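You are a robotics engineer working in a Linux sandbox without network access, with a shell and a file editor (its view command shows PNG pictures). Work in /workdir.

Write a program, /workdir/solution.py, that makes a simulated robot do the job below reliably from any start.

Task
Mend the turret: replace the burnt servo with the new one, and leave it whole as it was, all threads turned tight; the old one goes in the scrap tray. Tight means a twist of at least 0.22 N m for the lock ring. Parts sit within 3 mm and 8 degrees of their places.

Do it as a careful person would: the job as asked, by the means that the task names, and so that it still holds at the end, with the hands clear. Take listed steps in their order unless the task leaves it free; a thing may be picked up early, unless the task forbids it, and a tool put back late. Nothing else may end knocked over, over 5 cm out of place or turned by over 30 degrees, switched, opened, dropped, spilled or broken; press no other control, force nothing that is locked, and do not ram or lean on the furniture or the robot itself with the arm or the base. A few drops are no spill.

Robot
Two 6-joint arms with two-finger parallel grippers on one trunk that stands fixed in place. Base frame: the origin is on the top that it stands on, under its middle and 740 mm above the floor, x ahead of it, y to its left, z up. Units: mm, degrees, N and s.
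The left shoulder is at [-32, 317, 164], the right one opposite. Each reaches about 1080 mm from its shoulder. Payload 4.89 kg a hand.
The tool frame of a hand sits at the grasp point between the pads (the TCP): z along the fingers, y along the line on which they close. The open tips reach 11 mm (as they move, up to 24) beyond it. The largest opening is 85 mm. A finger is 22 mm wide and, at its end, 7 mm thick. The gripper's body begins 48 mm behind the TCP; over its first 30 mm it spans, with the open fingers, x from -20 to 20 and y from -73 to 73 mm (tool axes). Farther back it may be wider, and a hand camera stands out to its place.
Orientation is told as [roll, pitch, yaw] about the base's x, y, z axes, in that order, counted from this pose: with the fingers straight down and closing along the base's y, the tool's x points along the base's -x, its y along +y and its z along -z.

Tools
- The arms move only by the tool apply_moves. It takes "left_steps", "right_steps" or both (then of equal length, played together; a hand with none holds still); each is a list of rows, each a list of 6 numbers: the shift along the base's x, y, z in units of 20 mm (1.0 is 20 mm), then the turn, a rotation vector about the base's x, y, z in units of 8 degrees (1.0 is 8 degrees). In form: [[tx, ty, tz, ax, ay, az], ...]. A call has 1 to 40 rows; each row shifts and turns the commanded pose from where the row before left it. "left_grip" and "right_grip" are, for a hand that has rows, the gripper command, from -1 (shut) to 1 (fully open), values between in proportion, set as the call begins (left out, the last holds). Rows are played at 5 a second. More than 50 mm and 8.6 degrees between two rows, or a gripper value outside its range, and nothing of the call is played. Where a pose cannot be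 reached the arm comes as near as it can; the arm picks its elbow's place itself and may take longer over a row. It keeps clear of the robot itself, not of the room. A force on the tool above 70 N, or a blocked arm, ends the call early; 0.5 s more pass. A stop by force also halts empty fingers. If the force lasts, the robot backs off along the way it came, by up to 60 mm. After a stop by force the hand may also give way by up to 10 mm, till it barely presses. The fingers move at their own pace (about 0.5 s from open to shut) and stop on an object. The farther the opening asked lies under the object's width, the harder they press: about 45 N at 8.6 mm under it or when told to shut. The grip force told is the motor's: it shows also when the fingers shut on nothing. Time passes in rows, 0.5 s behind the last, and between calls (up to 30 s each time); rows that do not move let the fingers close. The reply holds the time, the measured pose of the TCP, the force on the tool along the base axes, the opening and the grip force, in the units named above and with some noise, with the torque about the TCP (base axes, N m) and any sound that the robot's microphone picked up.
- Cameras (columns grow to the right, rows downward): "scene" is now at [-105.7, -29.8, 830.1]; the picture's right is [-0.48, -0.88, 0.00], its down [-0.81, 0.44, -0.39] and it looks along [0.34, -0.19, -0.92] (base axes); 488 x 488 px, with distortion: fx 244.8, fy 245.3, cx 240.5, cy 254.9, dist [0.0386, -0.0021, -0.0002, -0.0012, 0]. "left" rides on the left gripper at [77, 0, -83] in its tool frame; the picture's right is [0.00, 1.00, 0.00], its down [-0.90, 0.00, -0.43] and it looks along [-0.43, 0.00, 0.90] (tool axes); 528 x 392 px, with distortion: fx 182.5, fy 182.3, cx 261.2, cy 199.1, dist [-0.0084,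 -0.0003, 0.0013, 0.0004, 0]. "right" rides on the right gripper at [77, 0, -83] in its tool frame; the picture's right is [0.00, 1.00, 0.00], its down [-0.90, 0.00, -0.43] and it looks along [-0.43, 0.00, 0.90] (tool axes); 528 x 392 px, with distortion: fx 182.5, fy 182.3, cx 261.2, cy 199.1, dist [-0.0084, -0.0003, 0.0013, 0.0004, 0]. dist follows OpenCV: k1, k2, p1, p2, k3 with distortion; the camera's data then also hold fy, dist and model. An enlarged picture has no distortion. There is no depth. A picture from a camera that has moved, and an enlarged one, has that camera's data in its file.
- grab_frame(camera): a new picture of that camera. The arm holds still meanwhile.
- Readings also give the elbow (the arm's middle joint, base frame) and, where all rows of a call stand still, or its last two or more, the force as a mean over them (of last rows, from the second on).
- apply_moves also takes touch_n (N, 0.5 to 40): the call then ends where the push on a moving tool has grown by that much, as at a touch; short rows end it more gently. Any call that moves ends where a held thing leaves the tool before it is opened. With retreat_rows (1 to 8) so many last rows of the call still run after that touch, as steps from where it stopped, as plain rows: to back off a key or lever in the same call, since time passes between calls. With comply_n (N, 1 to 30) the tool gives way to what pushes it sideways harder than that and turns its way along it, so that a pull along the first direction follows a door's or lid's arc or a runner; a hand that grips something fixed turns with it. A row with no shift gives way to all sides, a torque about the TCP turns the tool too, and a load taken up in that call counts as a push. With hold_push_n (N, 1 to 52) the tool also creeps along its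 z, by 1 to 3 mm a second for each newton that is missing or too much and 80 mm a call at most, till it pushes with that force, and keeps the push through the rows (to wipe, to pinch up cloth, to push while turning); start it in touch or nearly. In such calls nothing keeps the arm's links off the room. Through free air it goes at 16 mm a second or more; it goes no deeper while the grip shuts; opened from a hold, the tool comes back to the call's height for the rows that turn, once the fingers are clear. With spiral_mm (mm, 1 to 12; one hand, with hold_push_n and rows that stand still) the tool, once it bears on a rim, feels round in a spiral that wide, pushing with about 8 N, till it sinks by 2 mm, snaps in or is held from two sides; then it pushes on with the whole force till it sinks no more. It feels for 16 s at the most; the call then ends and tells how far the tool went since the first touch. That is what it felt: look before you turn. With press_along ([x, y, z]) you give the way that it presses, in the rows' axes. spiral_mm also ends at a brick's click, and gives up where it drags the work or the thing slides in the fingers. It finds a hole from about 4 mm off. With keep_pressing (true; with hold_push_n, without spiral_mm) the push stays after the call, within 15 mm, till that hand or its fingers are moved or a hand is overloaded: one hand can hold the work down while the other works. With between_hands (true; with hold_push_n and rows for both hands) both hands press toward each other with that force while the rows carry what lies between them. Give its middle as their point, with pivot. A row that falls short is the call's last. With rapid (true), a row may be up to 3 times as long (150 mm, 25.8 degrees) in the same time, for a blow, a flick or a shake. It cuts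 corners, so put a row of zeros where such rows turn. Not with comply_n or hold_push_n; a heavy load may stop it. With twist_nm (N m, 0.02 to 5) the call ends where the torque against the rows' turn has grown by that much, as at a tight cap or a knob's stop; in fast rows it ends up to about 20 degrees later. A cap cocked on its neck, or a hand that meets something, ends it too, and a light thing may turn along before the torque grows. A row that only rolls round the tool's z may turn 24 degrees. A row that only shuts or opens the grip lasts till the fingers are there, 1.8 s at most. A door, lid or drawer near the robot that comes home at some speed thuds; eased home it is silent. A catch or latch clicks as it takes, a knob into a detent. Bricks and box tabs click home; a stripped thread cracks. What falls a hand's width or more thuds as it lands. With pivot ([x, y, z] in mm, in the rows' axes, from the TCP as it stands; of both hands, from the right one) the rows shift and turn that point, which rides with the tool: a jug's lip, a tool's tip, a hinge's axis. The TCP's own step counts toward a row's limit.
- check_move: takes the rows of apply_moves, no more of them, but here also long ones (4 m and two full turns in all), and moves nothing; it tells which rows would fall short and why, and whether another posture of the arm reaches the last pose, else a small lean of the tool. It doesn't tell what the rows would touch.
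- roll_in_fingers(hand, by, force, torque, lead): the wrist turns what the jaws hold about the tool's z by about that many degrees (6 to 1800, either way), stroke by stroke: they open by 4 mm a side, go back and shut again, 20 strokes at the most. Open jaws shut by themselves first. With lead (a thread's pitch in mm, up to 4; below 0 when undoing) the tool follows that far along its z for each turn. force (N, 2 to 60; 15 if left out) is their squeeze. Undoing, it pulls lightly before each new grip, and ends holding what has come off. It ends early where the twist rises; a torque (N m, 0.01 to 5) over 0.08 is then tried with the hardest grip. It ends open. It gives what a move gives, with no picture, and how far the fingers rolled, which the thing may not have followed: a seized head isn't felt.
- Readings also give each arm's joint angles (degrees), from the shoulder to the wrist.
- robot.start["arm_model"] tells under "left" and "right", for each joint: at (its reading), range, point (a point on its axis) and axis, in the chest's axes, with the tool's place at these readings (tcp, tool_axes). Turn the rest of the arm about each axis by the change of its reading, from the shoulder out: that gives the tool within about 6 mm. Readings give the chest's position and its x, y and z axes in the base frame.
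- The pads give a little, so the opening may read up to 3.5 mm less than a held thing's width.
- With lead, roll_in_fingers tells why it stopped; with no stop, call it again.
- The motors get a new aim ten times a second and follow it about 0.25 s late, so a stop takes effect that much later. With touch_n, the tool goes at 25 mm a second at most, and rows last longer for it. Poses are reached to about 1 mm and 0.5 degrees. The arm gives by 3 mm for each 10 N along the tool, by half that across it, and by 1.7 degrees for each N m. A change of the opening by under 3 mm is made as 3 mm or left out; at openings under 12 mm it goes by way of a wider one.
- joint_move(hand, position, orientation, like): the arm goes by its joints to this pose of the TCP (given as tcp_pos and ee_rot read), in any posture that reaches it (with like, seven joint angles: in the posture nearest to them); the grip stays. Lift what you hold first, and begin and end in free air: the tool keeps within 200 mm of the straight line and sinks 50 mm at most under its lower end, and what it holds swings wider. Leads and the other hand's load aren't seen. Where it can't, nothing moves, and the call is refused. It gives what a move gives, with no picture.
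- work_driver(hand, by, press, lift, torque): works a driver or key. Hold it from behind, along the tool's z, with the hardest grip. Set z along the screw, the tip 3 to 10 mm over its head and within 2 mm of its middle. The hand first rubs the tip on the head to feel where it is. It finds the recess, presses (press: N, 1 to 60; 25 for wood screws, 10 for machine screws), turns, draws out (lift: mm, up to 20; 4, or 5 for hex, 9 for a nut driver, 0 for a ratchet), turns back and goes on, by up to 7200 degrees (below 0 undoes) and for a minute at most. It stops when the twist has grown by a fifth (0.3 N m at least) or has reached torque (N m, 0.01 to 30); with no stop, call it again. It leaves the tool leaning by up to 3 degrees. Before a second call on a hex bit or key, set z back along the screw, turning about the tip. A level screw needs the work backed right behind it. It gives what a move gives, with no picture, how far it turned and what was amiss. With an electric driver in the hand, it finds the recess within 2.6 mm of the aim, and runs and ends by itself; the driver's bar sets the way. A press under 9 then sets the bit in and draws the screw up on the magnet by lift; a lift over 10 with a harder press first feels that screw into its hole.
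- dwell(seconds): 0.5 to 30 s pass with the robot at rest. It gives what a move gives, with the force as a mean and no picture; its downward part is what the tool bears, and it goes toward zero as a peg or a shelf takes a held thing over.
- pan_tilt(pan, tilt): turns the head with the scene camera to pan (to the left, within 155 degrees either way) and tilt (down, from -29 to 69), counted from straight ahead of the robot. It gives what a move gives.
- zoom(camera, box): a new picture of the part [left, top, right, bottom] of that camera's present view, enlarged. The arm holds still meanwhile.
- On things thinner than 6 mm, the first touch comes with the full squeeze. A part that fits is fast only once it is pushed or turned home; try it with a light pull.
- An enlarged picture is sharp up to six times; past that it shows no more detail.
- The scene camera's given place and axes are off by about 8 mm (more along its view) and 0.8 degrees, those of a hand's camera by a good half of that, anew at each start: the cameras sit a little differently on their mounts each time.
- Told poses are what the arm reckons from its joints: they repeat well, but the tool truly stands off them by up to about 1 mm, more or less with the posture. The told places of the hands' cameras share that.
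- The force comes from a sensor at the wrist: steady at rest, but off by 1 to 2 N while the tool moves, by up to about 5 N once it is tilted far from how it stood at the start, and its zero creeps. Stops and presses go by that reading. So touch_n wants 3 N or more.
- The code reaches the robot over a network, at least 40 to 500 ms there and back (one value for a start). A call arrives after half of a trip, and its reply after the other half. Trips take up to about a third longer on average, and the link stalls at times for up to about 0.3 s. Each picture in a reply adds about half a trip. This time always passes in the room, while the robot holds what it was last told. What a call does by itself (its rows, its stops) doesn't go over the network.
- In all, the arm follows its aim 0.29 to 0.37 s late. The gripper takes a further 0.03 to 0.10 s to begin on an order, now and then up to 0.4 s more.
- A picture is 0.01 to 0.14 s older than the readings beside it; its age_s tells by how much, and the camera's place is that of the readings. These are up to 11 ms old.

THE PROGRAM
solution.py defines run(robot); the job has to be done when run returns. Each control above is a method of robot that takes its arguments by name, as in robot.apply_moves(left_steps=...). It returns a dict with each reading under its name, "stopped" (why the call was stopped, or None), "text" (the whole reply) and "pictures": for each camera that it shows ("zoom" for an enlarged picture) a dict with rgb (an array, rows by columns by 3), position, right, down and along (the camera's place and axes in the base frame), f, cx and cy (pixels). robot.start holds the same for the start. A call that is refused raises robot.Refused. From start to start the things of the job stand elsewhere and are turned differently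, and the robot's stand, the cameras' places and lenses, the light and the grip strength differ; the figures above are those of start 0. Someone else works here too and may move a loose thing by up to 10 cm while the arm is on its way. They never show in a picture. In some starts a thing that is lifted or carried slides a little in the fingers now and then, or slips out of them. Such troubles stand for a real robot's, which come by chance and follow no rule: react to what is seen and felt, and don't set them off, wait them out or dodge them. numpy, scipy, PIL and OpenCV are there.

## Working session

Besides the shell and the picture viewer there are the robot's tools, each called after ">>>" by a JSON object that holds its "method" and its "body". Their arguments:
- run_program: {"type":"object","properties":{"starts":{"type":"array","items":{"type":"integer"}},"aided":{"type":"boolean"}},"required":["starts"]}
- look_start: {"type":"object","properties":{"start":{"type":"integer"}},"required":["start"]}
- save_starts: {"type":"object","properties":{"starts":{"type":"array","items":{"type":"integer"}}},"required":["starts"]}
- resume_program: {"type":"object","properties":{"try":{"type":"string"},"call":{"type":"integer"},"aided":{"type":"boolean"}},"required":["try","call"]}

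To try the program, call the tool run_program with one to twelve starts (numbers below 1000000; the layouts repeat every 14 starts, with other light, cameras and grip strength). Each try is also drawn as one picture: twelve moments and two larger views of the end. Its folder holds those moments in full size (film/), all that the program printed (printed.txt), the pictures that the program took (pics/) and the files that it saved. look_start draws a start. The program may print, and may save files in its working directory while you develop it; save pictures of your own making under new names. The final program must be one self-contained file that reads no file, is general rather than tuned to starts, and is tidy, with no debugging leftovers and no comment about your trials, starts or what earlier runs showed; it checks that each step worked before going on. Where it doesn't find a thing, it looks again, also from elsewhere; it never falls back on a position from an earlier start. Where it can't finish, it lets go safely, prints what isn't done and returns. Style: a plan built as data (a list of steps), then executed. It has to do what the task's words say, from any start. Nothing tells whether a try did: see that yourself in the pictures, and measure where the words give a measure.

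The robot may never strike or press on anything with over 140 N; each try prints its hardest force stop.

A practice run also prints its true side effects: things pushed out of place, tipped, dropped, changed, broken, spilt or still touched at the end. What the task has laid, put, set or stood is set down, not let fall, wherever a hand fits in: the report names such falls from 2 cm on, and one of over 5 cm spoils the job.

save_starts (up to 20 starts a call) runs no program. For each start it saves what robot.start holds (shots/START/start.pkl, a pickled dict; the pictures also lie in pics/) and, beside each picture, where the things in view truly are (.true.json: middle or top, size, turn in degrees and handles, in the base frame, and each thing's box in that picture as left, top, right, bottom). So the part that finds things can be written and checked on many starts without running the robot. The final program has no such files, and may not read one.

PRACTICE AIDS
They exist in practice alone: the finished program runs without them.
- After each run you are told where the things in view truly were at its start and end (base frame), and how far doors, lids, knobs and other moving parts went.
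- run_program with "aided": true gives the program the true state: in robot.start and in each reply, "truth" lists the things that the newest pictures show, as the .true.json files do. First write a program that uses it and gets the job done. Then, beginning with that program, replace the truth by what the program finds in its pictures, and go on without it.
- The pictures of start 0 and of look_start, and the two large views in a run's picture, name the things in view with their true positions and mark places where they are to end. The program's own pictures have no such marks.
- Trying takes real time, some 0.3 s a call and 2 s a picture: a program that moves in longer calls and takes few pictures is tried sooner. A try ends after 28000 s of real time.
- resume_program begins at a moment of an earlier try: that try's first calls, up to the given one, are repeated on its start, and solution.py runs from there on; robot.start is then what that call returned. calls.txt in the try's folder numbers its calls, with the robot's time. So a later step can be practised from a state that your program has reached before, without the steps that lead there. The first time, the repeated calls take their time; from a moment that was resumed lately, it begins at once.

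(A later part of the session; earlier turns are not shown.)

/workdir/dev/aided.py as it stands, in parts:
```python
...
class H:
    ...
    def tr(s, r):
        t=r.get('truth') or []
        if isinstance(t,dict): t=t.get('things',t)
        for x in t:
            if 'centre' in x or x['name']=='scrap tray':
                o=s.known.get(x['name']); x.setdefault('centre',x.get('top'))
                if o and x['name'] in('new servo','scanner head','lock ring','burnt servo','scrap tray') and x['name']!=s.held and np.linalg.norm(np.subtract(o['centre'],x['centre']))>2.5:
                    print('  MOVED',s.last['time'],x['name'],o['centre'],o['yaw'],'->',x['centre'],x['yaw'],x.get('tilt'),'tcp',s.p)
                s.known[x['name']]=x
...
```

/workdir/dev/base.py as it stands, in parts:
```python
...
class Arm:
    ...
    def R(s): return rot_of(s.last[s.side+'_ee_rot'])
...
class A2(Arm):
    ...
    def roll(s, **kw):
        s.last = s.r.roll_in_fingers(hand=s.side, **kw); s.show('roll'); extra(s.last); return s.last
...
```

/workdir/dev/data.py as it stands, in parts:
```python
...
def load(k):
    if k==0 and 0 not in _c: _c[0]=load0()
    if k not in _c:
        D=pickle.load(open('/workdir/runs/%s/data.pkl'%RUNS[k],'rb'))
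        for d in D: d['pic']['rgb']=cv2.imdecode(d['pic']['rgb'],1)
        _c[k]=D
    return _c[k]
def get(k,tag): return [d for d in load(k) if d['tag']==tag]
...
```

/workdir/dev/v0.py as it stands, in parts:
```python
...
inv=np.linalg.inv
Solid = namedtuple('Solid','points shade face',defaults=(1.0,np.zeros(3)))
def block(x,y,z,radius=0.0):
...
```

View /tmp/m.png

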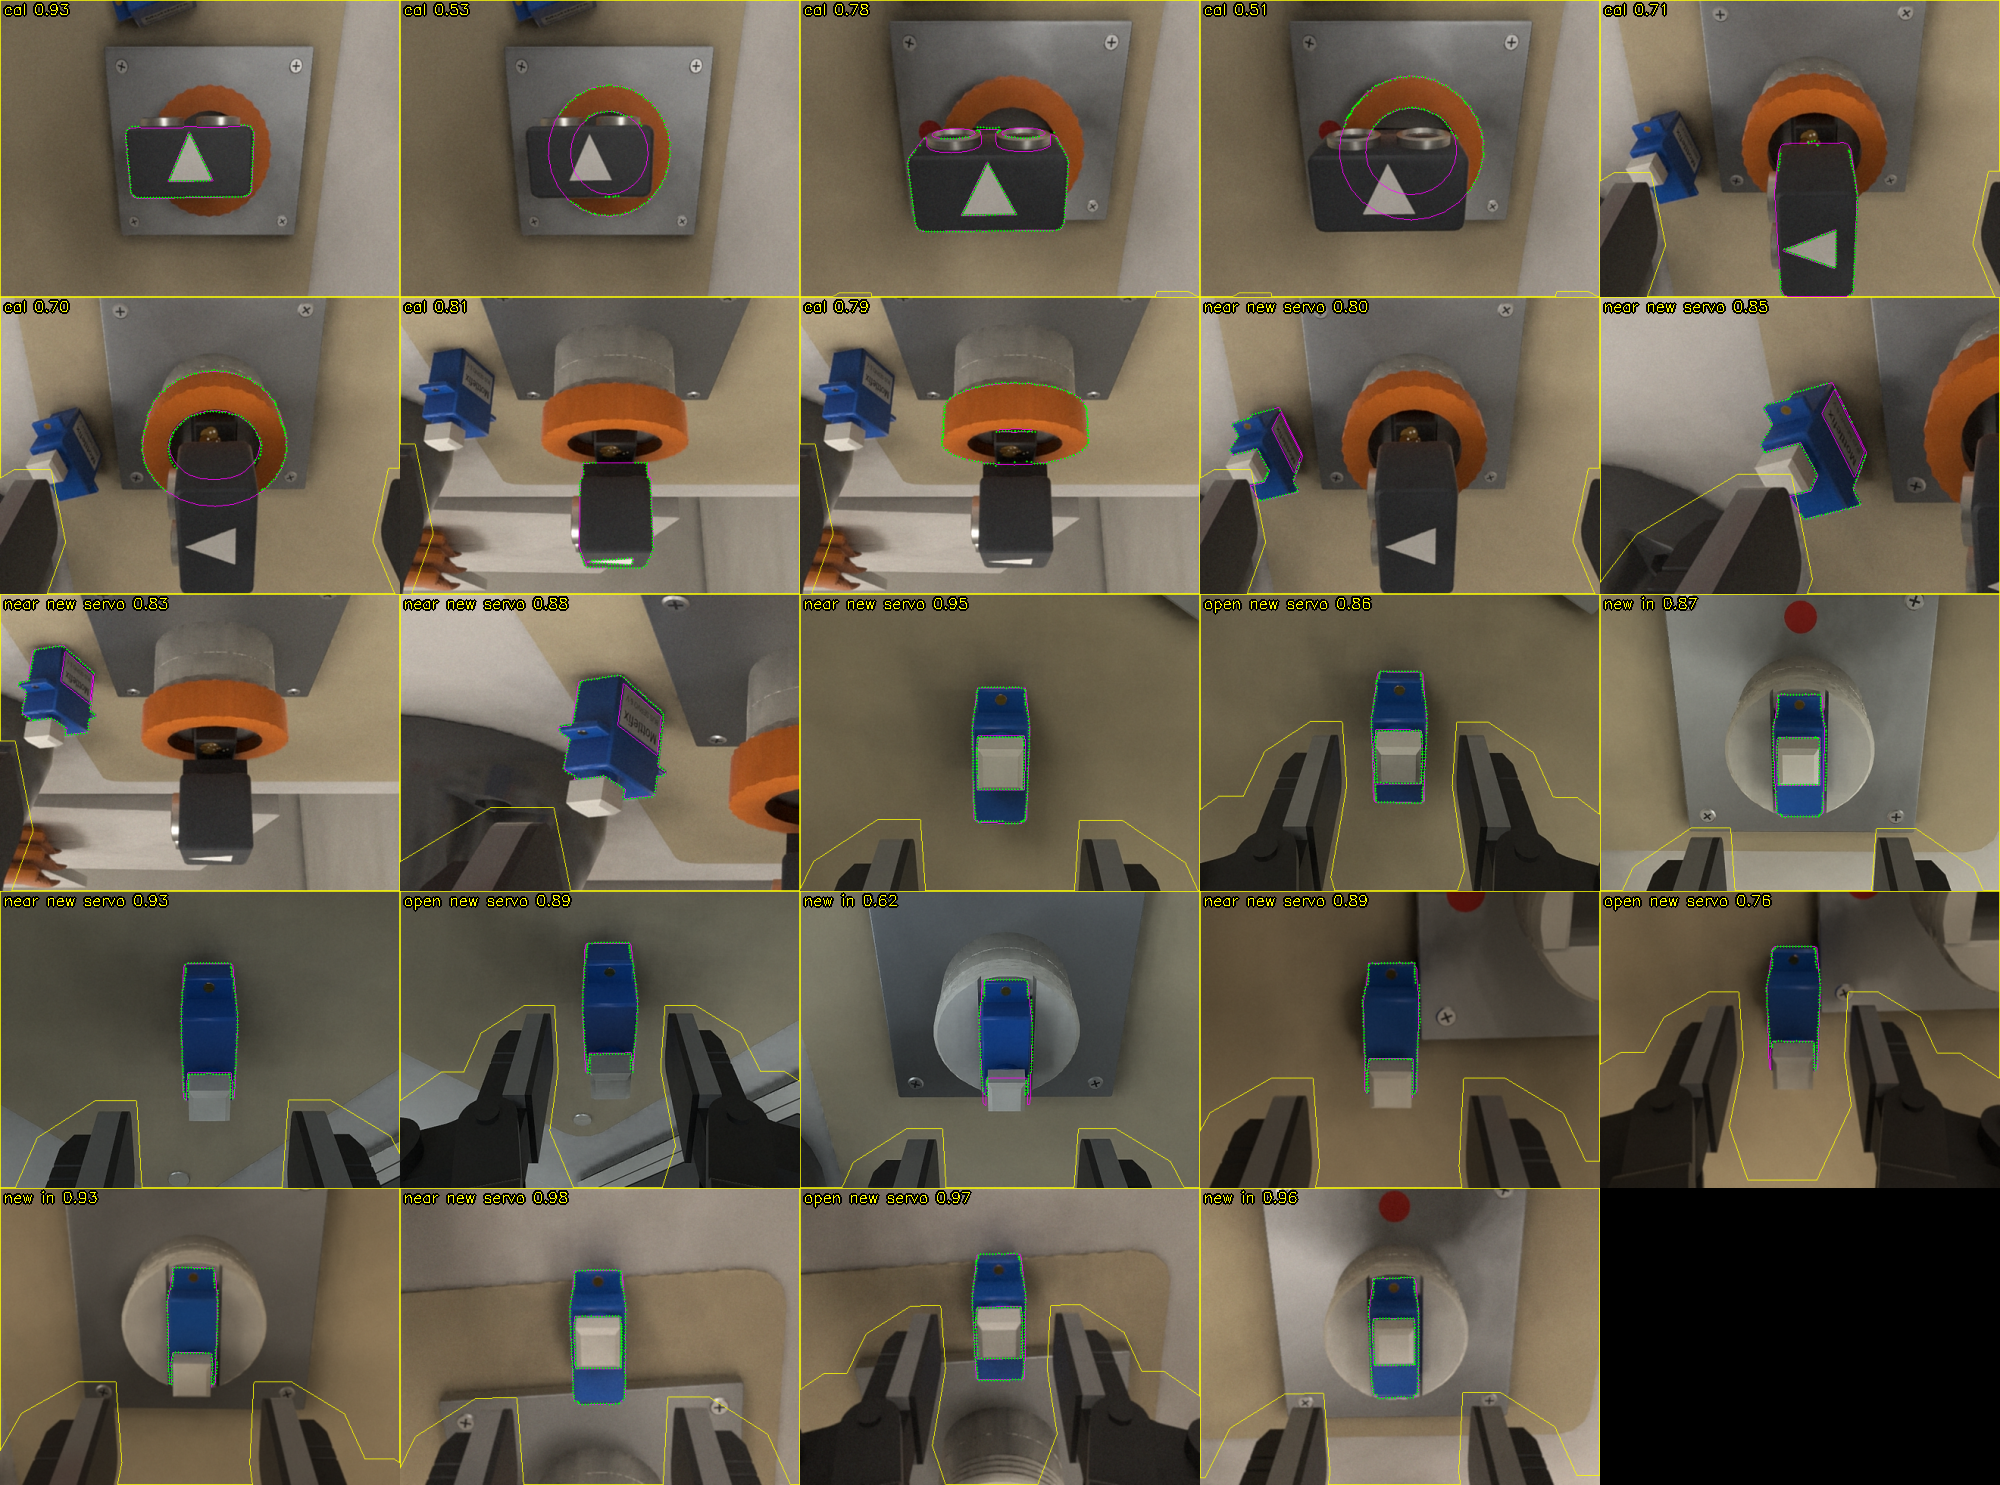

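```bash
cd /workdir; python3 - <<'E'
import pickle,json,numpy as np
s=pickle.load(open('shots/3/start.pkl','rb'))
print([k for k in s]); print(s['arm_model']['left']); print(s['arm_model']['right']['joints'][0] if 'joints' in s['arm_model']['right'] else '')
for k in range(14):
    s=pickle.load(open(f'shots/{k}/start.pkl','rb')); T={}
    for c in('scene','left','right'):
        for t in json.load(open(f'shots/{k}/pics/000_{c}.true.json'))['things']: T[t['name']]=t
    n=T['new servo']; d=np.array(n['centre'][:2])-T['lock ring']['centre'][:2]
    print(k,s['left_tcp_pos'],s['right_tcp_pos'],s['right_joint angles'][0],s['left_ee_rot'][2],'servo',n['centre'][:2],n['yaw'],d,s['pictures']['left']['f'],s['pictures']['left']['rgb'].shape)
E
sed -n 1,12p runs/016_start2/printed.txt | cut -c1-200; grep -h SLID runs/016_start2/printed.txt | cut -c1-170
```

```text
['stopped', 'text', 'time', 'left_tcp_pos', 'left_ee_rot', 'left_wrist_force', 'left_wrist_torque', 'left_grip_width', 'left_grasp_force', 'left_joint angles', 'left_elbow', 'right_tcp_pos', 'right_ee_rot', 'right_wrist_force', 'right_wrist_torque', 'right_grip_width', 'right_grasp_force', 'right_joint angles', 'right_elbow', 'chest position', 'chest axes', 'head pan, tilt', 'pictures', 'arm_model']
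{'at': [29.79, 22.41, 0.0, 68.29, 90.71, 89.95, 29.86], 'range': [[-170.0, 170.0], [-95.0, 112.0], [0.0, 0.0], [2.0, 164.0], [-66.0, 273.0], [-170.0, 170.0], [-175.0, 175.0]], 'point': [[60.0, 420.0, 0.0], [-8.6, 300.2, 0.0], [-8.6, 300.2, 0.0], [197.1, 333.4, 392.9], [537.3, 138.7, 388.2], [474.2, 28.5, 388.2], [561.0, -21.3, 288.2]], 'axis': [[0.0, 0.0, -1.0], [0.4968, 0.8679, 0.0], [0.0, 0.0, 0.0], [0.4968, 0.8679, 0.0], [-0.4968, -0.8679, 0.0], [0.8679, -0.4968, 0.0002], [0.0002, 0.0008, 1.0]], 'slides': [False, False, False, False, False, False, False], 'tcp': [560.9, -21.4, 146.1], 'tool_axes': [[-1.0, -0.0012, 0.0002], [-0.0012, 1.0, -0.0008], [-0.0002, -0.0008, -1.0]]}

0 [385.0, -49.3, 364.7] [520.6, -614.6, 295.9] -38.5 0.1 servo [164.0, -328.0] 107.0 [-71. -23.] 182.5 (392, 528, 3)
1 [474.3, -25.6, 282.2] [404.7, -474.1, 331.6] -31.4 -0.1 servo [432.0, -308.0] -164.0 [147.  -3.] 182.5 (392, 528, 3)
2 [384.2, -53.1, 336.2] [470.4, -494.9, 331.7] -29.0 0.0 servo [365.0, -399.0] 76.0 [130. -94.] 182.5 (392, 528, 3)
3 [560.9, -21.3, 309.9] [423.4, -616.4, 298.9] -47.3 0.1 servo [254.0, -425.0] 123.0 [  19. -120.] 182.5 (392, 528, 3)
4 [559.4, -45.0, 327.5] [413.2, -493.5, 328.6] -33.5 0.0 servo [310.0, -339.0] -151.0 [ 75. -34.] 182.5 (392, 528, 3)
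5 [383.3, -62.0, 351.3] [390.8, -455.7, 322.0] -29.9 0.0 servo [358.0, -474.0] -46.0 [ 123. -169.] 182.5 (392, 528, 3)
6 [383.7, -62.7, 333.4] [397.1, -560.3, 376.9] -44.1 -0.1 servo [275.0, -369.0] -2.0 [ 40. -64.] 182.5 (392, 528, 3)
7 [467.2, -85.1, 299.5] [396.6, -481.1, 285.2] -33.4 0.0 servo [264.0, -441.0] -51.0 [  29. -136.] 182.5 (392, 528, 3)
8 [560.9, -8.2, 347.5] [384.9, -506.3, 376.1] -38.4 0.0 servo [158.0, -300.0] 176.0 [-77.   5.] 182.5 (392, 528, 3)
9 [470.0, -67.6, 283.6] [422.1, -475.9, 328.1] -30.2 0.0 servo [247.0, -438.0] 65.0 [  12. -133.] 182.5 (392, 528, 3)
10 [383.8, -56.7, 302.5] [453.7, -490.7, 313.3] -29.8 0.0 servo [356.0, -416.0] 10.0 [ 121. -111.] 182.5 (392, 528, 3)
11 [384.5, -53.9, 312.7] [459.3, -527.7, 327.3] -34.0 0.0 servo [250.0, -412.0] 3.0 [ -35. -157.] 182.5 (392, 528, 3)
12 [560.7, -18.0, 319.0] [477.7, -500.7, 345.4] -29.3 0.0 servo [421.0, -306.0] 50.0 [136.  -1.] 182.5 (392, 528, 3)
13 [466.7, -87.0, 298.1] [375.5, -534.1, 340.9] -43.4 0.0 servo [235.0, -437.0] 101.0 [   0. -132.] 182.5 (392, 528, 3)
[-157.5, 18.3, 0.0, 70.7, 89.0, 90.0, -22.8] None
picked scanner head 34.4 yaw 0.0 tilt 0 w 48.1
  SLID 36.0 scanner head [ 0.5  0.3 17.1] -> [ 0.6  0.4 19. ] tilt 1 yaw -90.0 c [234.0, -313.0, 103.0] w 48.1 tcp [ 234.7 -313.3  122. ]
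undo 63.5 [ 234.8 -305.    61.4] [-0.1, -0.2, -4.7] [-0.04, -0.03, -0.03] [235.0, -305.0, 44.0]
undo 76.8 [ 234.8 -305.5   62.7] [-1.1, -3.4, -6.5] [-0.02, 0.04, -0.04] [235.0, -305.0, 46.0]
undo 90.0 [ 234.7 -305.5   64.9] [-1.7, -3.3, -6.8] [-0.03, -0.04, -0.01] [235.0, -305.0, 48.0]
undo 103.6 [ 234.9 -304.7   66.9] [-0.1, -0.7, -6.5] [0.04, 0.06, -0.03] [235.0, -305.0, 50.0]
  MOVED 117.3 lock ring [235.0, -305.0, 50.0] -115.0 -> [235.0, -305.0, 54.0] 149.0 0 tcp [ 235.2 -305.3   71.2]
undo 117.3 [ 235.2 -305.3   71.2] [-0.1, 0.5, -0.4] [-0.07, 0.0, 0.01] [235.0, -305.0, 54.0]
  SLID 152.5 burnt servo [-0.  -0.6 28.6] -> [-0.2  0.3 34.1] tilt 1 yaw -90.0 c [263.0, -138.0, 88.0] w 12.9 tcp [ 262.8 -137.8  122.1]
picked new servo 171.4 yaw -104.0 tilt 0 w 15.9
  SLID 179.3 new servo [-0.5 -0.5 30.1] -> [-0.4 -0.3 34.5] tilt 1 yaw -91.0 c [236.0, -306.0, 90.0] w 12.9 tcp [ 235.6 -306.3  124.5]
  SLID 36.0 scanner head [ 0.5  0.3 17.1] -> [ 0.6  0.4 19. ] tilt 1 yaw -90.0 c [234.0, -313.0, 103.0] w 48.1 tcp [ 234.7 -313.3  122. ]
  SLID 152.5 burnt servo [-0.  -0.6 28.6] -> [-0.2  0.3 34.1] tilt 1 yaw -90.0 c [263.0, -138.0, 88.0] w 12.9 tcp [ 262.8 -137.8  122.1]
  SLID 179.3 new servo [-0.5 -0.5 30.1] -> [-0.4 -0.3 34.5] tilt 1 yaw -91.0 c [236.0, -306.0, 90.0] w 12.9 tcp [ 235.6 -306.3  124.5]
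```

```bash
cd /workdir; cat > dev/src/1_vision.py <<'E'
"""Mends the turret: head off, lock ring off, burnt servo to the scrap tray, new servo in, ring and head on again.

The left arm does the work. Its hand camera finds each part by fitting a model of the part to the picture.
Lengths are in mm, angles in degrees, forces in N. A pose is a 4 x 4 matrix in the robot's base frame.
"""
import itertools
from collections import namedtuple

import cv2
import numpy as np
from scipy.spatial.transform import Rotation


class Setback(Exception):
    """Something did not go as meant; the step has to begin again with a fresh look."""


# ---------------------------------------------------------------- geometry

X, Y, Z = np.eye(3)
inv = np.linalg.inv
norm = np.linalg.norm


def turn(axis, degrees):
    return Rotation.from_rotvec(np.asarray(axis, float) * degrees, degrees=True).as_matrix()


def frame(position=(0, 0, 0), rotation=np.eye(3)):
    pose = np.eye(4)
    pose[:3, :3], pose[:3, 3] = rotation, position
    return pose


def apply(pose, points):
    return points @ pose[:3, :3].T + pose[:3, 3]


def nudge(pose, step, pivot=np.zeros(3)):
    """The pose shifted by step[:3] and turned by step[3:] about a point of its own."""
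    rotation = turn(step[3:], 1) @ pose[:3, :3]
    return frame(apply(pose, pivot) + step[:3] - rotation @ pivot, rotation)


def heading(vector):
    return np.degrees(np.arctan2(vector[1], vector[0]))


def toward(degrees):
    return turn(Z, degrees) @ X


def wrap(degrees):
    return (degrees + 180) % 360 - 180


def angle_between(first, second):
    return np.degrees(np.arccos(np.clip(first @ second, -1, 1)))


def sides(polygon):
    """Outward unit normals and offsets of the edges of a convex polygon."""
    normals = (np.roll(polygon, -1, 0) - polygon)[:, ::-1] * [1, -1]
    normals /= norm(normals, axis=1)[:, None] + 1e-9
    return normals, (polygon * normals).sum(1)


def hull(points):
    return cv2.convexHull(points[:, :2].astype(np.float32), returnPoints=False)[:, 0]


# ---------------------------------------------------------------- the parts

# A convex piece of a part. shade: 1 has the part's colour, 0 has not, 0.5 may look either way.
# face: the way in which the piece stands out from the part's body.
Solid = namedtuple("Solid", "points shade face", defaults=(1.0, np.zeros(3)))


def block(x, y, z, rounding=0.0):
    low, high = np.array([x, y, z], float).T
    signs = np.array(list(itertools.product((-1, 1), repeat=3)))
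    corners = (low + high) / 2 + signs * ((high - low) / 2 - rounding)
    if not rounding:
        return corners
    ways = np.array(list(itertools.product((0, 1), repeat=3))[1:])
    return (corners[:, None] + rounding * signs[:, None] * ways / norm(ways, axis=1)[:, None]).reshape(-1, 3)


def drum(ends, y, z, radius):
    return np.array([[x, y, z] + turn(X, angle) @ Y * radius for x in ends for angle in range(0, 360, 18)])


def tube(inner, outer, z):
    return [Solid(np.array([toward(angle) * radius + height * Z
                            for angle in (start - 0.2, start + 15.2) for radius in (inner, outer) for height in z]))
            for start in range(0, 360, 15)]


def servo_solids(cap_shade):
    cap = np.vstack([block((1.8, 14.2), (-6.2, 6.2), (34.6, 42)), block((3.8, 12.2), (-4.2, 4.2), (44, 44))])
    labels = [Solid(block((-13.2, 13.2), (8 * side, 8 * side), (2.6, 17.1)), 0.5, side * Y) for side in (-1, 1)]
    return [Solid(block((-16, 16), (-8, 8), (0, 31.4), 1)), Solid(block((-23, 23), (-7, 7), (19.5, 21.3))),
            Solid(block((2, 14), (-6, 6), (28.4, 37.6), 3)), Solid(cap, cap_shade, Z)] + labels


def head_solids():
    solids = [Solid(block((-12.8, 12.8), (-24, 24), (6, 34), 2.6)), Solid(block((-12.8, 12.8), (-12.4, 12.4), (0, 7))),
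              Solid(np.array([[-10.9, 0, 34], [5.9, 8.4, 34], [5.9, -8.4, 34]]), 0.0, Z)]
    for y in (-11, 11):
        solids += [Solid(drum((-12.8, -16.3), y, 20.5, 8.4), 0.5, -X), Solid(drum((-16.3,), y, 20.5, 8.4), 0.0, -X),
                   Solid(drum((-16.3,), y, 20.5, 6.8), 1.0, -X)]
    return solids


def tray_solids():
    def rim(x, y):
        foot, lip = np.array([53.0 * x, 38.0 * y, 0]), np.array([60.0 * x, 45.0 * y, 26])
        return [corner - 5 * cut for corner in (foot, lip) for cut in (x * X, y * Y)]

    corners = [rim(1, 1), rim(-1, 1), rim(-1, -1), rim(1, -1)]
    walls = [Solid(np.array(corners[i - 1] + corners[i])) for i in range(4)]
    return [Solid(block((-53, 53), (-38, 38), (0, TRAY_FLOOR)))] + walls


class Part:
    """A thing's shape in its own frame: upright, with the origin under its middle."""

    def __init__(self, name, colour, solids, faces=(Z, -Z, X, -X, Y, -Y), neck=None):
        self.name, self.colour, self.solids, self.faces = name, colour, solids, faces
        self.points = np.vstack([solid.points for solid in solids])
        self.middle = self.points[:, 2].max() / 2 * Z
        self.size = norm(np.ptp(self.points, axis=0))
        self.neck = self.middle if neck is None else neck * Z

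    def centre(self, pose):
        return apply(pose, self.middle)

    def bottom(self, pose):
        return apply(pose, self.points)[:, 2].min()

    def rests(self, place, level):
        """The ways in which the part can lie at a place, on something at that level."""
        for face in self.faces:
            lying = Rotation.align_vectors([Z], [face])[0].as_matrix()
            for yaw in [0] if self is RING and face[2] else range(0, 360, 15):
                pose = frame(rotation=turn(Z, yaw) @ lying)
                yield frame([*(place - self.centre(pose))[:2], level - self.bottom(pose)]) @ pose


MAT_LEVEL, TRAY_FLOOR, BOSS_TOP = 2.0, 4.0, 46.0
HEAD = Part("scanner head", "dark", head_solids())
RING = Part("lock ring", "orange", tube(18.9, 29.2, (10, 14)) + tube(26, 29.2, (0, 10)), faces=(Z, -Z, X))
NEW = Part("new servo", "blue", servo_solids(0.0), neck=33.0)
BURNT = Part("burnt servo", "dark", servo_solids(0.5), neck=33.0)
TRAY = Part("scrap tray", "red", tray_solids(), faces=(Z,))
MOUNT = Part("turret mount", None, [Solid(block((-48, 48), (-48, 48), (0, 7)))] + tube(0, 25, (0, BOSS_TOP)))
SEAT_LEVEL = {HEAD: 58.0, RING: 35.1, NEW: 22.5}
THREAD_PITCH, THREAD_LENGTH = 2.5, 7.5


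def fingertip(opening):
    """How far the tips reach beyond the TCP."""
    return np.interp(opening, [16, 48, 59, 70, 85], [24.4, 21.4, 19.2, 16.4, 11])


def gripper_solids(opening):
    """The gripper with a small margin, in the tool frame."""
    half, tip = opening / 2, fingertip(opening)
    finger = np.vstack([block((-12, 12), (half - 1, half + 8), (tip + 1, tip + 1)),
                        block((-12.5, 12.5), (half - 1, half + 17), (tip - 14, tip - 40))])
    links = np.vstack([block((-15, 15), (half + 2, half + 21), (tip - 33, tip - 40)),
                       block((-21, 21), (5, half + 36), (-48, -70))])
    return ([Solid(points * [1, side, 1]) for points in (finger, links) for side in (1, -1)]
            + [Solid(block((-21, 21), (-40, 40), (-48, -78)))])


# ---------------------------------------------------------------- pictures

class View:
    """One picture of the hand camera. Its methods take poses and points in the camera's frame."""

    def __init__(self, picture, mounting, tool, opening):
        self.rgb, self.tints = picture["rgb"], {}
        self.told = frame(picture["position"], np.column_stack([picture[key] for key in ("right", "down", "along")]))
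        self.pose = self.told @ mounting
        self.focal = np.array([picture["f"], picture.get("fy", picture["f"])])
        self.centre = np.array([picture["cx"], picture["cy"]])
        self.distortion = picture.get("dist", np.zeros(5))
        self.clear = 1 - self.draw(gripper_solids(opening), inv(self.pose) @ tool)

    def project(self, points):
        x, y = (points[..., :2] / np.maximum(points[..., 2:], 1)).T
        k1, k2, p1, p2 = self.distortion[:4]
        r2 = np.minimum(x * x + y * y, 6)
        radial = 1 + k1 * r2 + k2 * r2 * r2
        bent = [x * radial + 2 * p1 * x * y + p2 * (r2 + 2 * x * x), y * radial + p1 * (r2 + 2 * y * y) + 2 * p2 * x * y]
        return np.array(bent).T * self.focal + self.centre

    def tint(self, colour):
        """How much each pixel has of a colour, from 0 to 1."""
        if colour not in self.tints:
            r, g, b = cv2.split(cv2.GaussianBlur(self.rgb.astype(np.float32), (0, 0), 0.8) + 4)
            bright = np.maximum(np.maximum(r, g), b)
            value = {"blue": (b - r) / (b + r) / 0.6,
                     "orange": np.minimum((g - b) / (g + b), (r - g) / (r + g)) / 0.3,
                     "red": ((r - g) / (r + g) - abs(g - b) / (g + b)) / 0.4,
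                     "dark": np.log(np.percentile(bright, 80) / bright) / 1.5}[colour]
            self.tints[colour] = np.clip(value, 0, 1).astype(np.float32)
        return self.tints[colour]

    def outlines(self, solids, pose):
        """Each solid's outline, as model points and as pixels, from the back to the front."""
        eye = inv(pose)[:3, 3]
        order = [(i + 1) * np.sign(eye @ solid.face - (solid.points @ solid.face).min())
                 for i, solid in enumerate(solids)]
        for solid in (solids[i] for i in np.argsort(order, kind="stable")):
            pixels = self.project(apply(pose, solid.points))
            corners = hull(pixels)
            if len(corners) > 2:
                yield solid.points[corners], pixels[corners], solid.shade

    def draw(self, solids, pose):
        image = np.zeros(self.rgb.shape[:2], np.float32)
        for _, pixels, shade in self.outlines(solids, pose):
            cv2.fillConvexPoly(image, np.round(pixels * 16).astype(np.int32), shade, shift=4)
        return image

    def contour(self, part, pose):
        """Model points where the part's colour begins, and the picture's direction into that colour."""
        outlines = list(self.outlines(part.solids, pose))
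        points, normals = [np.zeros((0, 3))], [np.zeros((0, 2))]
        for corners, pixels, _ in outlines:
            lengths = norm(np.roll(pixels, -1, 0) - pixels, axis=1)
            ends = np.cumsum(lengths)
            stations = np.arange(2, min(ends[-1], 3000), 4.0)
            edge = np.searchsorted(ends, stations)
            left = ((ends[edge] - stations) / lengths[edge])[:, None]
            points.append(corners[edge] * left + np.roll(corners, -1, 0)[edge] * (1 - left))
            normals.append(sides(pixels)[0][edge])
        points, normals = np.vstack(points), np.vstack(normals)
        probes = self.project(apply(pose, points)) + 0.3 * np.array([normals, -normals])
        shades = np.zeros(probes.shape[:2])
        for _, pixels, shade in outlines:
            outward, offsets = sides(pixels)
            shades[(probes @ outward.T <= offsets).all(2)] = shade
        step = shades[0] - shades[1]
        return points[abs(step) > 0.9], (normals * step[:, None])[abs(step) > 0.9]

    def match(self, part, pose, reach):
        """Pairs contour points with the picture's edges within reach; also counts the points that are in sight."""
        points, normals = self.contour(part, pose)
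        if not len(points):
            return points, normals, np.zeros(0), 0
        pixels = self.project(apply(pose, points))
        offsets = np.arange(-reach - 1.5, reach + 1.6, 0.5)
        lines = (pixels[:, None] + offsets[:, None] * normals[:, None]).astype(np.float32)
        tint = cv2.remap(self.tint(part.colour), lines, None, cv2.INTER_LINEAR, borderMode=cv2.BORDER_REPLICATE)
        clear = cv2.remap(self.clear, lines, None, cv2.INTER_NEAREST)
        clear, offsets = clear[:, 4:] * clear[:, :-4], offsets[2:-2]
        rise = (tint[:, 4:] - tint[:, :-4]) * clear
        best = (rise * np.exp(-(offsets / reach) ** 2 / 2))[:, 1:-1].argmax(1) + 1
        before, peak, after = (rise[np.arange(len(best)), best + k] for k in (-1, 0, 1))
        shift = offsets[best] + 0.25 * np.clip((before - after) / np.minimum(before - 2 * peak + after, -1e-6), -2, 2)
        in_sight = clear[:, len(offsets) // 2] > 0
        found = in_sight & (peak > 0.08)
        count = max(in_sight.sum(), 0.4 * len(points))
        return points[found], normals[found], ((pixels * normals).sum(1) + shift)[found], count

    def likeness(self, part, poses, reach):
        """For each pose: how like the picture the part looks, and the shift in pixels at which it does."""
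        shrink, pad = 2, reach // 2 + 8
        height, width = np.array(self.clear.shape) // shrink

        def small(image):
            return np.pad(cv2.resize(image[:height * shrink, :width * shrink], (width, height),
                                     interpolation=cv2.INTER_AREA), pad)

        tint = self.tint(part.colour)
        image = small(np.where(self.clear > 0, tint, np.median(tint)).astype(np.float32))
        for pose in poses:
            drawn = small(self.draw(part.solids, pose))
            x, y, w, h = cv2.boundingRect((drawn > 0).astype(np.uint8))
            if min(w, h) < 4:
                yield 0.0, np.zeros(2)
                continue
            scores = cv2.matchTemplate(image[y - pad:y + h + pad, x - pad:x + w + pad],
                                       drawn[y - 8:y + h + 8, x - 8:x + w + 8], cv2.TM_CCOEFF_NORMED)
            _, score, _, corner = cv2.minMaxLoc(scores)
            yield score, shrink * (np.array(corner) - (pad - 8.0))

    def from_above(self, image, grid):
        """The image sampled at a grid of points of the base frame; 0 where they are out of sight."""
        pixels = self.project(apply(inv(self.pose), grid)).astype(np.float32)
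        return cv2.remap(image, pixels, None, cv2.INTER_LINEAR)


# ---------------------------------------------------------------- fitting models to pictures

Fit = namedtuple("Fit", "pose quality")
GOOD_FIT = 0.6
ON_A_LEVEL = (20, 20, 1.5, 0, 0, 20)
UPRIGHT = (20, 20, 20, 0, 0, 20)
ANYHOW = (20, 20, 20, 20, 20, 20)


def solve(sightings, spread, first=None, reaches=(12, 8, 4, 3, 2)):
    """Finds the unknowns x that lay the parts' contours on the pictures' edges.

    A sighting is (view, part, function from x to the part's pose in that camera's frame). spread tells how far
    each unknown may well be from 0. Returns x and the share of the contours that lies on an edge.
    """
    x, free = np.zeros(len(spread)), np.flatnonzero(spread)
    prior = np.diag(1 / np.array(spread, float)[free] ** 2)
    for reach in reaches:
        poses = first or [place(x) for _, _, place in sightings]
        matches = [view.match(part, pose, reach) for (view, part, _), pose in zip(sightings, poses)]

        def misses(unknowns):
            return np.concatenate([(view.project(apply(place(unknowns), points)) * normals).sum(1) - edges
                                   for (view, _, place), (points, normals, edges, _) in zip(sightings, matches)])

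        miss = misses(x)
        slopes = np.array([(misses(x + step) - miss) / 0.01 for step in 0.01 * np.eye(len(x))[free]])
        for _ in range(6):
            tolerance = max(reach / 3, np.median(abs(miss))) if first and len(miss) else reach / 3
            weighted = slopes * 0.2 / (1 + (miss / tolerance) ** 2)
            x[free] -= np.linalg.solve(weighted @ slopes.T + prior, weighted @ miss + prior @ x[free])
            miss = misses(x)
        first = None
    return x, (abs(miss) < 1.5).sum() / max(1, sum(match[3] for match in matches))


def refine(views, part, pose, spread):
    """The best pose near the given one."""
    sightings = [(view, part, lambda x, into=inv(view.pose): into @ nudge(pose, x, part.middle)) for view in views]
    x, quality = solve(sightings, spread)
    return Fit(nudge(pose, x, part.middle), quality)


def recognise(view, part, guesses, spread, reach=80):
    """The best fit that can be had from the guesses, each of which may be off by reach pixels."""
    into = inv(view.pose)
    ranked = sorted(zip(view.likeness(part, [into @ pose for pose in guesses], reach), guesses),
                    key=lambda entry: -entry[0][0])
    best, best_score = Fit(guesses[0], 0.0), 0.0
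    for (likeness, shift), pose in ranked[:6]:
        if likeness < max(0.3, 0.75 * ranked[0][0][0]):
            break
        centre = part.centre(pose)
        ray = view.pose[:3, :3] @ [*((view.project(apply(into, centre)) + shift - view.centre) / view.focal), 1]
        seen_at = view.pose[:3, 3] + ray * (centre[2] - view.pose[2, 3]) / ray[2]
        fit = refine([view], part, frame(seen_at - centre) @ pose, spread)
        score = fit.quality * next(view.likeness(part, [into @ fit.pose], 0))[0]
        if score > best_score:
            best, best_score = fit, score
    return best


def calibrate(views, head):
    """Finds the camera's true mounting, and with it the head and the ring, from views all round the turret."""
    seen = [recognise(view, HEAD, [head], UPRIGHT, 60) for view in views]
    if min(fit.quality for fit in seen) < 0.4:
        raise Setback("the head does not show clearly on the turret")

    def mounting(x):
        return nudge(np.eye(4), x[:6])

    def head_at(x):
        return nudge(head, np.array([x[6], x[7], 0, 0, 0, x[8]]))

    spread = [4, 4, 4, 0.5, 0.5, 0.5, 20, 20, 20]
    sightings = [(view, HEAD, lambda x, told=view.told: inv(told @ mounting(x)) @ head_at(x)) for view in views]
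    x, quality = solve(sightings, spread, [inv(view.pose) @ fit.pose for view, fit in zip(views, seen)], (3, 5, 3, 2, 2))
    for view in views:
        view.pose = view.told @ mounting(x)
    head = head_at(x)
    rings = [frame([*apply(head, 8 * way)[:2], SEAT_LEVEL[RING]]) for way in (X, Y, -X, -Y)]
    ring = max((refine(views, RING, pose, (1, 1, 0, 0, 0, 0)) for pose in rings), key=lambda fit: fit.quality)
    if quality < GOOD_FIT or ring.quality < 0.3:
        raise Setback("the turret does not look as it should")
    return mounting(x), head, ring.pose


CELL = 4.0


def table_grid(middle, level):
    x, y = np.meshgrid(*[np.arange(-400, 401, CELL)] * 2, indexing="ij")
    return np.dstack([middle[0] + x, middle[1] + y, np.full(x.shape, level)])


def patches(view, part, middle, level):
    """Places at that level where the picture has a patch of the part's colour and size, the clearest first."""
    grid = table_grid(middle, level)
    clear = view.from_above(view.clear, grid)
    tint = view.from_above(np.clip(2 * view.tint(part.colour) - 0.8, 0, 1), grid) * clear
    sigma = part.size / 4.5 / CELL
    response = cv2.GaussianBlur(tint, (0, 0), sigma) - cv2.GaussianBlur(tint, (0, 0), 2.5 * sigma)
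    peaks = (response == cv2.dilate(response, np.ones((11, 11)))) & (response > 0.04)
    return list(grid[peaks][np.argsort(-response[peaks])])


def open_ground(view, middle):
    """A grid on the table and, for each of its points, the distance to anything that is not plain table or mat."""
    grid = table_grid(middle, 0.0)
    image = cv2.GaussianBlur(np.log(view.from_above(view.rgb.astype(np.float32), grid) + 10), (0, 0), 1)
    contrast = cv2.morphologyEx(image, cv2.MORPH_GRADIENT, np.ones((3, 3))).max(2)
    plain = (contrast < 0.09) & (view.from_above(view.clear, grid) > 0.9)
    return grid, CELL * cv2.distanceTransform(np.pad(plain, 1).astype(np.uint8), cv2.DIST_L2, 5)[1:-1, 1:-1]
E
cat > dev/t1.py <<'E'
import sys,time; sys.path.insert(0,'dev')
from data import *
exec(open('dev/src/1_vision.py').read())
np.set_printoptions(precision=2,suppress=True,linewidth=170)
PART={p.name:p for p in(HEAD,RING,NEW,BURNT,TRAY)}
def tpose(d,name):
    t=d['truth'][name]; c=np.array(t['centre'],float); y=t['yaw']
    if name=='scanner head': R=turn(Z,y+90); return frame(c+R@[1.7,0,-17],R)
    if name=='lock ring': return frame(c-[0,0,7])
    if name=='scrap tray': return frame(c*[1,1,0],turn(Z,y))
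    return frame(c-[0,0,22],turn(Z,y))
def view(d,mount=np.eye(4)): return View(d['pic'],mount,frame(d['p'],d['R']),d['w'])
def overlay(v,part,pose,reach=3):
    im=v.rgb.copy(); P=inv(v.pose)@pose
    for c in cv2.findContours((v.clear>0.5).astype(np.uint8),cv2.RETR_LIST,cv2.CHAIN_APPROX_NONE)[0]: cv2.drawContours(im,[c],-1,(255,255,0),1)
    for c in cv2.findContours((v.draw(part.solids,P)>0.75).astype(np.uint8),cv2.RETR_LIST,cv2.CHAIN_APPROX_NONE)[0]: cv2.drawContours(im,[c],-1,(255,0,255),1)
    p,n,t,_=v.match(part,P,reach); px=v.project(apply(P,p)); q=px+(t-(px*n).sum(1))[:,None]*n
    for a in q.round().astype(int): cv2.circle(im,tuple(int(x) for x in a),1,(0,255,0),-1)
    return im
def desc(P): return '%s yaw %.1f up %s'%(P[:3,3],heading(P[:3,0]),P[2,:3])
dims,MOUNTS,POSES=pickle.load(open('dev/bundle.pkl','rb'))
if __name__=='__main__':
  for k in range(1,10):
    D=load(k); t=time.time(); ds=get(k,'cal')+[get(k,'near scanner head')[0]]
    h=nudge(tpose(ds[0],'scanner head'),np.array([5,-4,0,0,0,3.]))
    m,h,r=calibrate([view(d) for d in ds],h); e=inv(MOUNTS[k])@m
    print(k,'mount err',e[:3,3],Rotation.from_matrix(e[:3,:3]).as_rotvec(degrees=True),'head',(h-POSES[k,'scanner head','T'])[:2,3],'%.2f'%heading(h[:3,0]),'ring',(r-POSES[k,'lock ring','T'])[:2,3],'at tcp',apply(e,np.array([0,28,126.]))-[0,28,126],'%.1fs'%(time.time()-t))
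E
python3 dev/t1.py
```

```text
1 mount err [ 0.14  0.81 -0.2 ] [ 0.31 -0.07  0.19] head [-0.05 -0.03] -0.33 ring [-0.28 -0.01] at tcp [-0.11  0.13 -0.05] 1.5s
2 mount err [-0.29  1.74  0.12] [ 0.66  0.12 -0.02] head [0.07 0.01] -0.27 ring [-0.28  0.16] at tcp [-0.    0.28  0.43] 1.5s
3 mount err [-0.09  1.88 -0.48] [0.74 0.08 0.07] head [-0.14  0.06] 0.24 ring [-0.48  0.32] at tcp [ 0.06  0.25 -0.13] 1.2s
4 mount err [-1.95  2.65 -0.1 ] [0.9  0.66 0.19] head [ 0.08 -0.11] -0.21 ring [-0.4   0.41] at tcp [-0.58  0.66  0.32] 1.0s
5 mount err [ 0.01  0.7  -0.45] [ 0.29 -0.01  0.09] head [-0.08 -0.01] -0.12 ring [-0.31  0.13] at tcp [-0.05  0.07 -0.32] 1.4s
6 mount err [-0.24  0.66 -0.39] [0.26 0.05 0.02] head [-0.   -0.11] -0.00 ring [-0.27  0.06] at tcp [-0.14  0.1  -0.26] 1.5s
7 mount err [0.07 1.59 0.03] [ 0.6  -0.06  0.13] head [-0.02 -0.02] -0.15 ring [-0.28  0.07] at tcp [-0.13  0.28  0.32] 1.5s
8 mount err [-0.33  1.88  0.15] [0.71 0.14 0.07] head [0.01 0.05] -0.14 ring [-0.23  0.29] at tcp [-0.05  0.32  0.49] 1.9s
9 mount err [-1.12  1.85 -0.11] [0.71 0.41 0.11] head [ 0.03 -0.05] -0.24 ring [-0.37  0.31] at tcp [-0.28  0.28  0.23] 1.9s
```

```bash
cd /workdir; python3 - <<'E'
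s=open('dev/src/1_vision.py').read()
a=s.index("def calibrate("); b=s.index("CELL = 4.0")
s=s[:a]+'''def calibrate(views, head):
    """Finds the camera's true mounting, and with it the head and the ring, from views all round the turret."""
    seen = [recognise(view, HEAD, [head], UPRIGHT, 60) for view in views]
    if min(fit.quality for fit in seen) < 0.4:
        raise Setback("the head does not show clearly on the turret")

    def sightings(part, pose, unknowns):
        return [(view, part, lambda x, told=view.told: inv(nudge_camera(told, x)) @ nudge(pose, x[unknowns]))
                for view in views]

    def nudge_camera(pose, x):
        return pose @ nudge(np.eye(4), x[:6])

    of_head, of_ring = slice(6, 12), slice(12, 18)
    spread = [4, 4, 4, 0.5, 0.5, 0.5] + [20, 20, 0, 0, 0, 20] + [5, 5, 0, 0, 0, 0]
    x, quality = solve(sightings(HEAD, head, of_head), spread,
                       [inv(view.pose) @ fit.pose for view, fit in zip(views, seen)], (3, 5, 3))
    for view in views:
        view.pose = nudge_camera(view.told, x)
    head = nudge(head, x[of_head])
    rings = [frame([*apply(head, SHAFT_OFFSET * way)[:2], SEAT_LEVEL[RING]]) for way in (X, Y, -X, -Y)]
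    ring = max((refine(views, RING, pose, (1, 1, 0, 0, 0, 0)) for pose in rings), key=lambda fit: fit.quality)
    if quality < GOOD_FIT or ring.quality < 0.25:
        raise Setback("the turret does not look as it should")
    poses = [inv(view.pose) @ pose for pose in (head, ring.pose) for view in views]
    x, _ = solve(sightings(HEAD, head, of_head) + sightings(RING, ring.pose, of_ring), spread, poses, (4, 4, 3, 2, 2))
    return nudge_camera(np.eye(4), x), nudge(head, x[of_head]), nudge(ring.pose, x[of_ring])


'''+s[b:]
s=s.replace("THREAD_PITCH, THREAD_LENGTH = 2.5, 7.5","SHAFT_OFFSET, THREAD_PITCH, THREAD_LENGTH = 8.0, 2.5, 7.5")
open('dev/src/1_vision.py','w').write(s)
E
python3 dev/t1.py
cat > dev/t2.py <<'E'
import sys; sys.path.insert(0,'dev')
from t1 import *
def inhand(v,part,tool,H,spread):
    f=refine([v],part,tool@H,spread); return inv(tool)@f.pose,f.quality
def pitch(A,B): return Rotation.from_matrix(A[:3,:3]@B[:3,:3].T).as_rotvec(degrees=True)[1]
for name in('new servo','scanner head','lock ring'):
  part=PART[name]
  for k in (1,2,3,5,6,7,8):
    m=MOUNTS[k]; g=lambda t:get(k,t+' '+name)[-1]
    A,B,S,U=g('near'),g('open'),g('shut'),g('above'); P=tpose(B,name)
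    vA,vB=view(A,m),view(B,m)
    f=recognise(vA,part,list(part.rests(part.centre(P)+[6,-7,0],1.0)),ON_A_LEVEL); f2=refine([vA,vB],part,f.pose,UPRIGHT)
    T=frame(S['p'],S['R']); H=inv(T)@f2.pose
    c=part.centre(H); a=heading(H[:3,0]); H=frame([0,-c[1],0])@nudge(H,np.array([0,0,0,0,0,0 if part is RING else round(a/180)*180-a]),part.middle)
    out='%s %d q %.2f %.2f z %.1f(%.1f) side %+d x0 %.2f |'%(name[:5],k,f.quality,f2.quality,f2.pose[2,3],P[2,3],H[0,0]*1.2,part.centre(H)[0])
    for d in(S,U):
        T=frame(d['p'],d['R']); v=view(d,m); yv=T[:3,1]
        tr=(inv(T)@tpose(d,name))[2,3]-H[2,3]
        for sp in((0.4,8,1.0),(3,8,5)):
            s=[(v,part,lambda x:inv(v.pose)@T@nudge(H,x,part.middle))]
            x,q=solve(s,[sp[0],0.3,sp[1],0,sp[2],0],reaches=(20,12,8,4,3,2))
            out+=' x %5.2f z %5.2f p %4.1f q %.2f;'%(x[0],x[2],x[4],q)
        out+=' (tz %.1f) |'%tr
    print(out)
E
python3 dev/t2.py
```

```text
1 mount err [ 0.43 -0.42 -0.05] [-0.13 -0.18  0.11] head [-0.07 -0.  ] -0.23 ring [ 0.03 -0.04] at tcp [-0.01 -0.13 -0.12] 1.9s
2 mount err [-0.11  0.42  0.31] [ 0.15  0.04 -0.06] head [0.09 0.  ] -0.18 ring [-0.02 -0.02] at tcp [0.01 0.09 0.38] 1.9s
3 mount err [ 0.51 -0.42 -0.06] [-0.11 -0.17 -0.02] head [-0.13  0.02] 0.30 ring [ 0.06 -0.05] at tcp [ 0.14 -0.17 -0.11] 1.9s
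4 mount err [-0.65  0.84  0.07] [0.26 0.2  0.07] head [ 0.1  -0.06] -0.05 ring [-0.05  0.07] at tcp [-0.24  0.27  0.2 ] 1.8s
5 mount err [ 0.4  -0.79 -0.29] [-0.26 -0.15  0.06] head [-0.06 -0.02] -0.15 ring [ 0.01 -0.06] at tcp [ 0.04 -0.22 -0.42] 1.7s
6 mount err [-0.5  -1.04 -0.14] [-0.35  0.15  0.04] head [-0.01 -0.07] -0.04 ring [ 0.12 -0.01] at tcp [-0.19 -0.27 -0.32] 1.7s
7 mount err [0.   0.14 0.16] [ 0.06 -0.03  0.11] head [-0.01  0.  ] -0.11 ring [ 0.02 -0.05] at tcp [-0.13  0.    0.19] 1.8s
8 mount err [-0.21  0.42  0.41] [ 0.16  0.07 -0.01] head [0.08 0.03] 0.03 ring [0.05 0.03] at tcp [-0.05  0.07  0.48] 1.8s
9 mount err [-0.78  0.32  0.06] [0.11 0.26 0.08] head [ 0.03 -0.05] -0.22 ring [-0.02  0.09] at tcp [-0.24  0.07  0.12] 1.4s
new s 1 q 0.96 0.94 z 1.3(2.0) side +1 x0 -1.87 | x  0.14 z -0.19 p  0.0 q 0.92; x  0.41 z -0.56 p  0.0 q 0.89; (tz -0.7) | x  0.21 z  0.42 p -0.3 q 0.70; x  1.33 z -0.88 p  0.4 q 0.75; (tz -0.5) |
new s 2 q 0.98 0.89 z 1.7(2.0) side +1 x0 0.03 | x -0.09 z  0.03 p  0.1 q 0.92; x -0.18 z  0.15 p  0.2 q 0.93; (tz -0.3) | x -0.25 z  3.01 p  0.3 q 0.68; x -0.93 z  3.88 p  0.7 q 0.82; (tz 4.7) |
new s 3 q 0.94 0.90 z 1.5(2.0) side +1 x0 -1.38 | x  0.03 z -0.03 p  0.2 q 0.93; x  0.05 z -0.06 p  0.2 q 0.94; (tz -0.5) | x  0.23 z  1.79 p -0.6 q 0.82; x  1.97 z -0.06 p  0.2 q 0.94; (tz -0.6) |
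new s 5 q 0.92 0.85 z 1.9(2.0) side -1 x0 2.90 | x -0.08 z -0.46 p  0.1 q 0.78; x -0.42 z  0.09 p  0.8 q 0.83; (tz 0.1) | x  0.09 z -0.41 p  0.6 q 0.65; x -1.33 z  2.07 p  4.1 q 0.81; (tz 0.6) |
new s 6 q 0.87 0.78 z 1.2(2.0) side -1 x0 -0.59 | x -0.00 z -0.09 p  0.1 q 0.75; x -0.31 z  0.44 p  0.6 q 0.78; (tz -0.8) | x  0.08 z  0.07 p  0.7 q 0.52; x -1.23 z  2.47 p  3.3 q 0.66; (tz -1.0) |
new s 7 q 0.79 0.80 z 0.4(2.0) side -1 x0 -1.09 | x -0.01 z -0.70 p  0.4 q 0.86; x -1.11 z  1.10 p  1.8 q 0.85; (tz -1.6) | x  0.02 z -1.90 p  0.4 q 0.54; x -2.04 z  1.44 p  3.3 q 0.80; (tz -1.9) |
new s 8 q 0.94 0.94 z 2.0(2.0) side +1 x0 0.91 | x  0.00 z -0.34 p -0.1 q 0.92; x -0.00 z -0.33 p -0.1 q 0.92; (tz -0.0) | x -0.24 z -1.10 p  0.2 q 0.80; x -0.85 z -0.29 p  0.2 q 0.79; (tz 0.2) |
scann 1 q 0.89 0.94 z 0.3(0.0) side -1 x0 -0.43 | x  0.03 z -0.23 p -0.0 q 0.98; x  0.04 z -0.24 p -0.0 q 0.98; (tz 0.3) | x -0.03 z -0.01 p -0.2 q 0.95; x -0.03 z  0.00 p -0.2 q 0.94; (tz -0.3) |
scann 2 q 0.91 0.94 z 0.1(0.0) side -1 x0 -0.49 | x  0.03 z -0.06 p -0.2 q 0.96; x  0.03 z -0.05 p -0.2 q 0.96; (tz 0.1) | x  0.03 z -0.16 p -0.2 q 0.96; x  0.02 z -0.16 p -0.2 q 0.96; (tz -0.4) |
scann 3 q 0.94 0.95 z 0.1(0.0) side -1 x0 -0.64 | x  0.08 z -0.25 p  0.3 q 0.92; x  0.10 z -0.28 p  0.4 q 0.92; (tz 0.1) | x  0.14 z -0.02 p  0.2 q 0.82; x  0.21 z -0.10 p  0.2 q 0.83; (tz -0.2) |
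scann 5 q 0.93 0.96 z 0.2(0.0) side -1 x0 0.71 | x  0.02 z -0.03 p  0.3 q 0.96; x  0.03 z -0.04 p  0.4 q 0.95; (tz 0.2) | x  0.20 z -0.18 p  0.2 q 0.95; x  0.27 z -0.28 p  0.3 q 0.95; (tz -0.2) |
scann 6 q 0.90 0.92 z 0.1(0.0) side -1 x0 -0.65 | x  0.13 z -0.33 p -0.1 q 0.93; x  0.15 z -0.37 p -0.1 q 0.94; (tz 0.1) | x -0.17 z -0.23 p -0.2 q 0.93; x -0.21 z -0.18 p -0.3 q 0.93; (tz -0.0) |
scann 7 q 0.91 0.93 z -0.1(0.0) side -1 x0 -0.29 | x  0.21 z -0.26 p -0.2 q 0.94; x  0.26 z -0.34 p -0.3 q 0.93; (tz -0.1) | x  0.26 z -0.36 p -0.2 q 0.93; x  0.30 z -0.42 p -0.3 q 0.93; (tz -0.6) |
scann 8 q 0.91 0.93 z 0.1(0.0) side -1 x0 0.77 | x  0.09 z -0.27 p -0.2 q 0.94; x  0.11 z -0.31 p -0.3 q 0.94; (tz 0.1) | x  0.12 z -0.14 p -0.3 q 0.95; x  0.16 z -0.19 p -0.3 q 0.95; (tz -0.2) |
lock  1 q 0.92 0.92 z -0.1(0.0) side -1 x0 -0.21 | x -0.05 z  0.06 p -0.3 q 0.92; x -0.11 z  0.15 p -0.3 q 0.92; (tz -0.1) | x  0.29 z  0.10 p -0.9 q 0.88; x  0.33 z  0.06 p -1.0 q 0.84; (tz -0.7) |
lock  2 q 0.92 0.80 z -0.0(0.0) side -1 x0 0.34 | x -0.33 z  0.22 p -0.3 q 0.88; x -0.52 z  0.47 p -0.5 q 0.86; (tz -0.0) | x -0.66 z -0.54 p -0.7 q 0.72; x -1.03 z  0.00 p -1.1 q 0.77; (tz 0.3) |
lock  3 q 0.89 0.89 z -0.2(0.0) side -1 x0 -0.17 | x -0.20 z -0.38 p  0.1 q 0.92; x -0.31 z -0.24 p  0.1 q 0.93; (tz -0.2) | x  1.06 z  0.25 p -0.8 q 0.80; x  1.67 z -0.48 p -0.4 q 0.86; (tz -0.1) |
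lock  5 q 0.95 0.92 z -0.0(0.0) side -1 x0 2.13 | x -0.11 z -0.10 p  0.2 q 0.92; x -0.15 z -0.04 p  0.1 q 0.91; (tz -0.0) | x -1.13 z -0.87 p  0.3 q 0.74; x -1.79 z  0.02 p -0.4 q 0.86; (tz 0.2) |
lock  6 q 0.91 0.92 z -0.1(0.0) side -1 x0 -0.49 | x -0.16 z  0.12 p  0.1 q 0.92; x -0.22 z  0.20 p  0.0 q 0.92; (tz -0.1) | x  0.69 z  0.37 p -1.0 q 0.84; x  0.90 z  0.11 p -1.0 q 0.83; (tz 0.2) |
lock  7 q 0.89 0.88 z -0.0(0.0) side -1 x0 1.46 | x -0.10 z  0.38 p -0.2 q 0.92; x -0.15 z  0.45 p -0.3 q 0.91; (tz -0.0) | x -0.71 z  0.13 p -0.5 q 0.77; x -1.13 z  0.72 p -1.1 q 0.80; (tz -0.3) |
lock  8 q 0.91 0.91 z -0.0(0.0) side -1 x0 1.13 | x -0.24 z  0.27 p -0.2 q 0.91; x -0.38 z  0.45 p -0.4 q 0.91; (tz -0.0) | x -0.78 z -0.49 p -0.1 q 0.72; x -1.33 z  0.21 p -0.7 q 0.74; (tz 0.1) |
```

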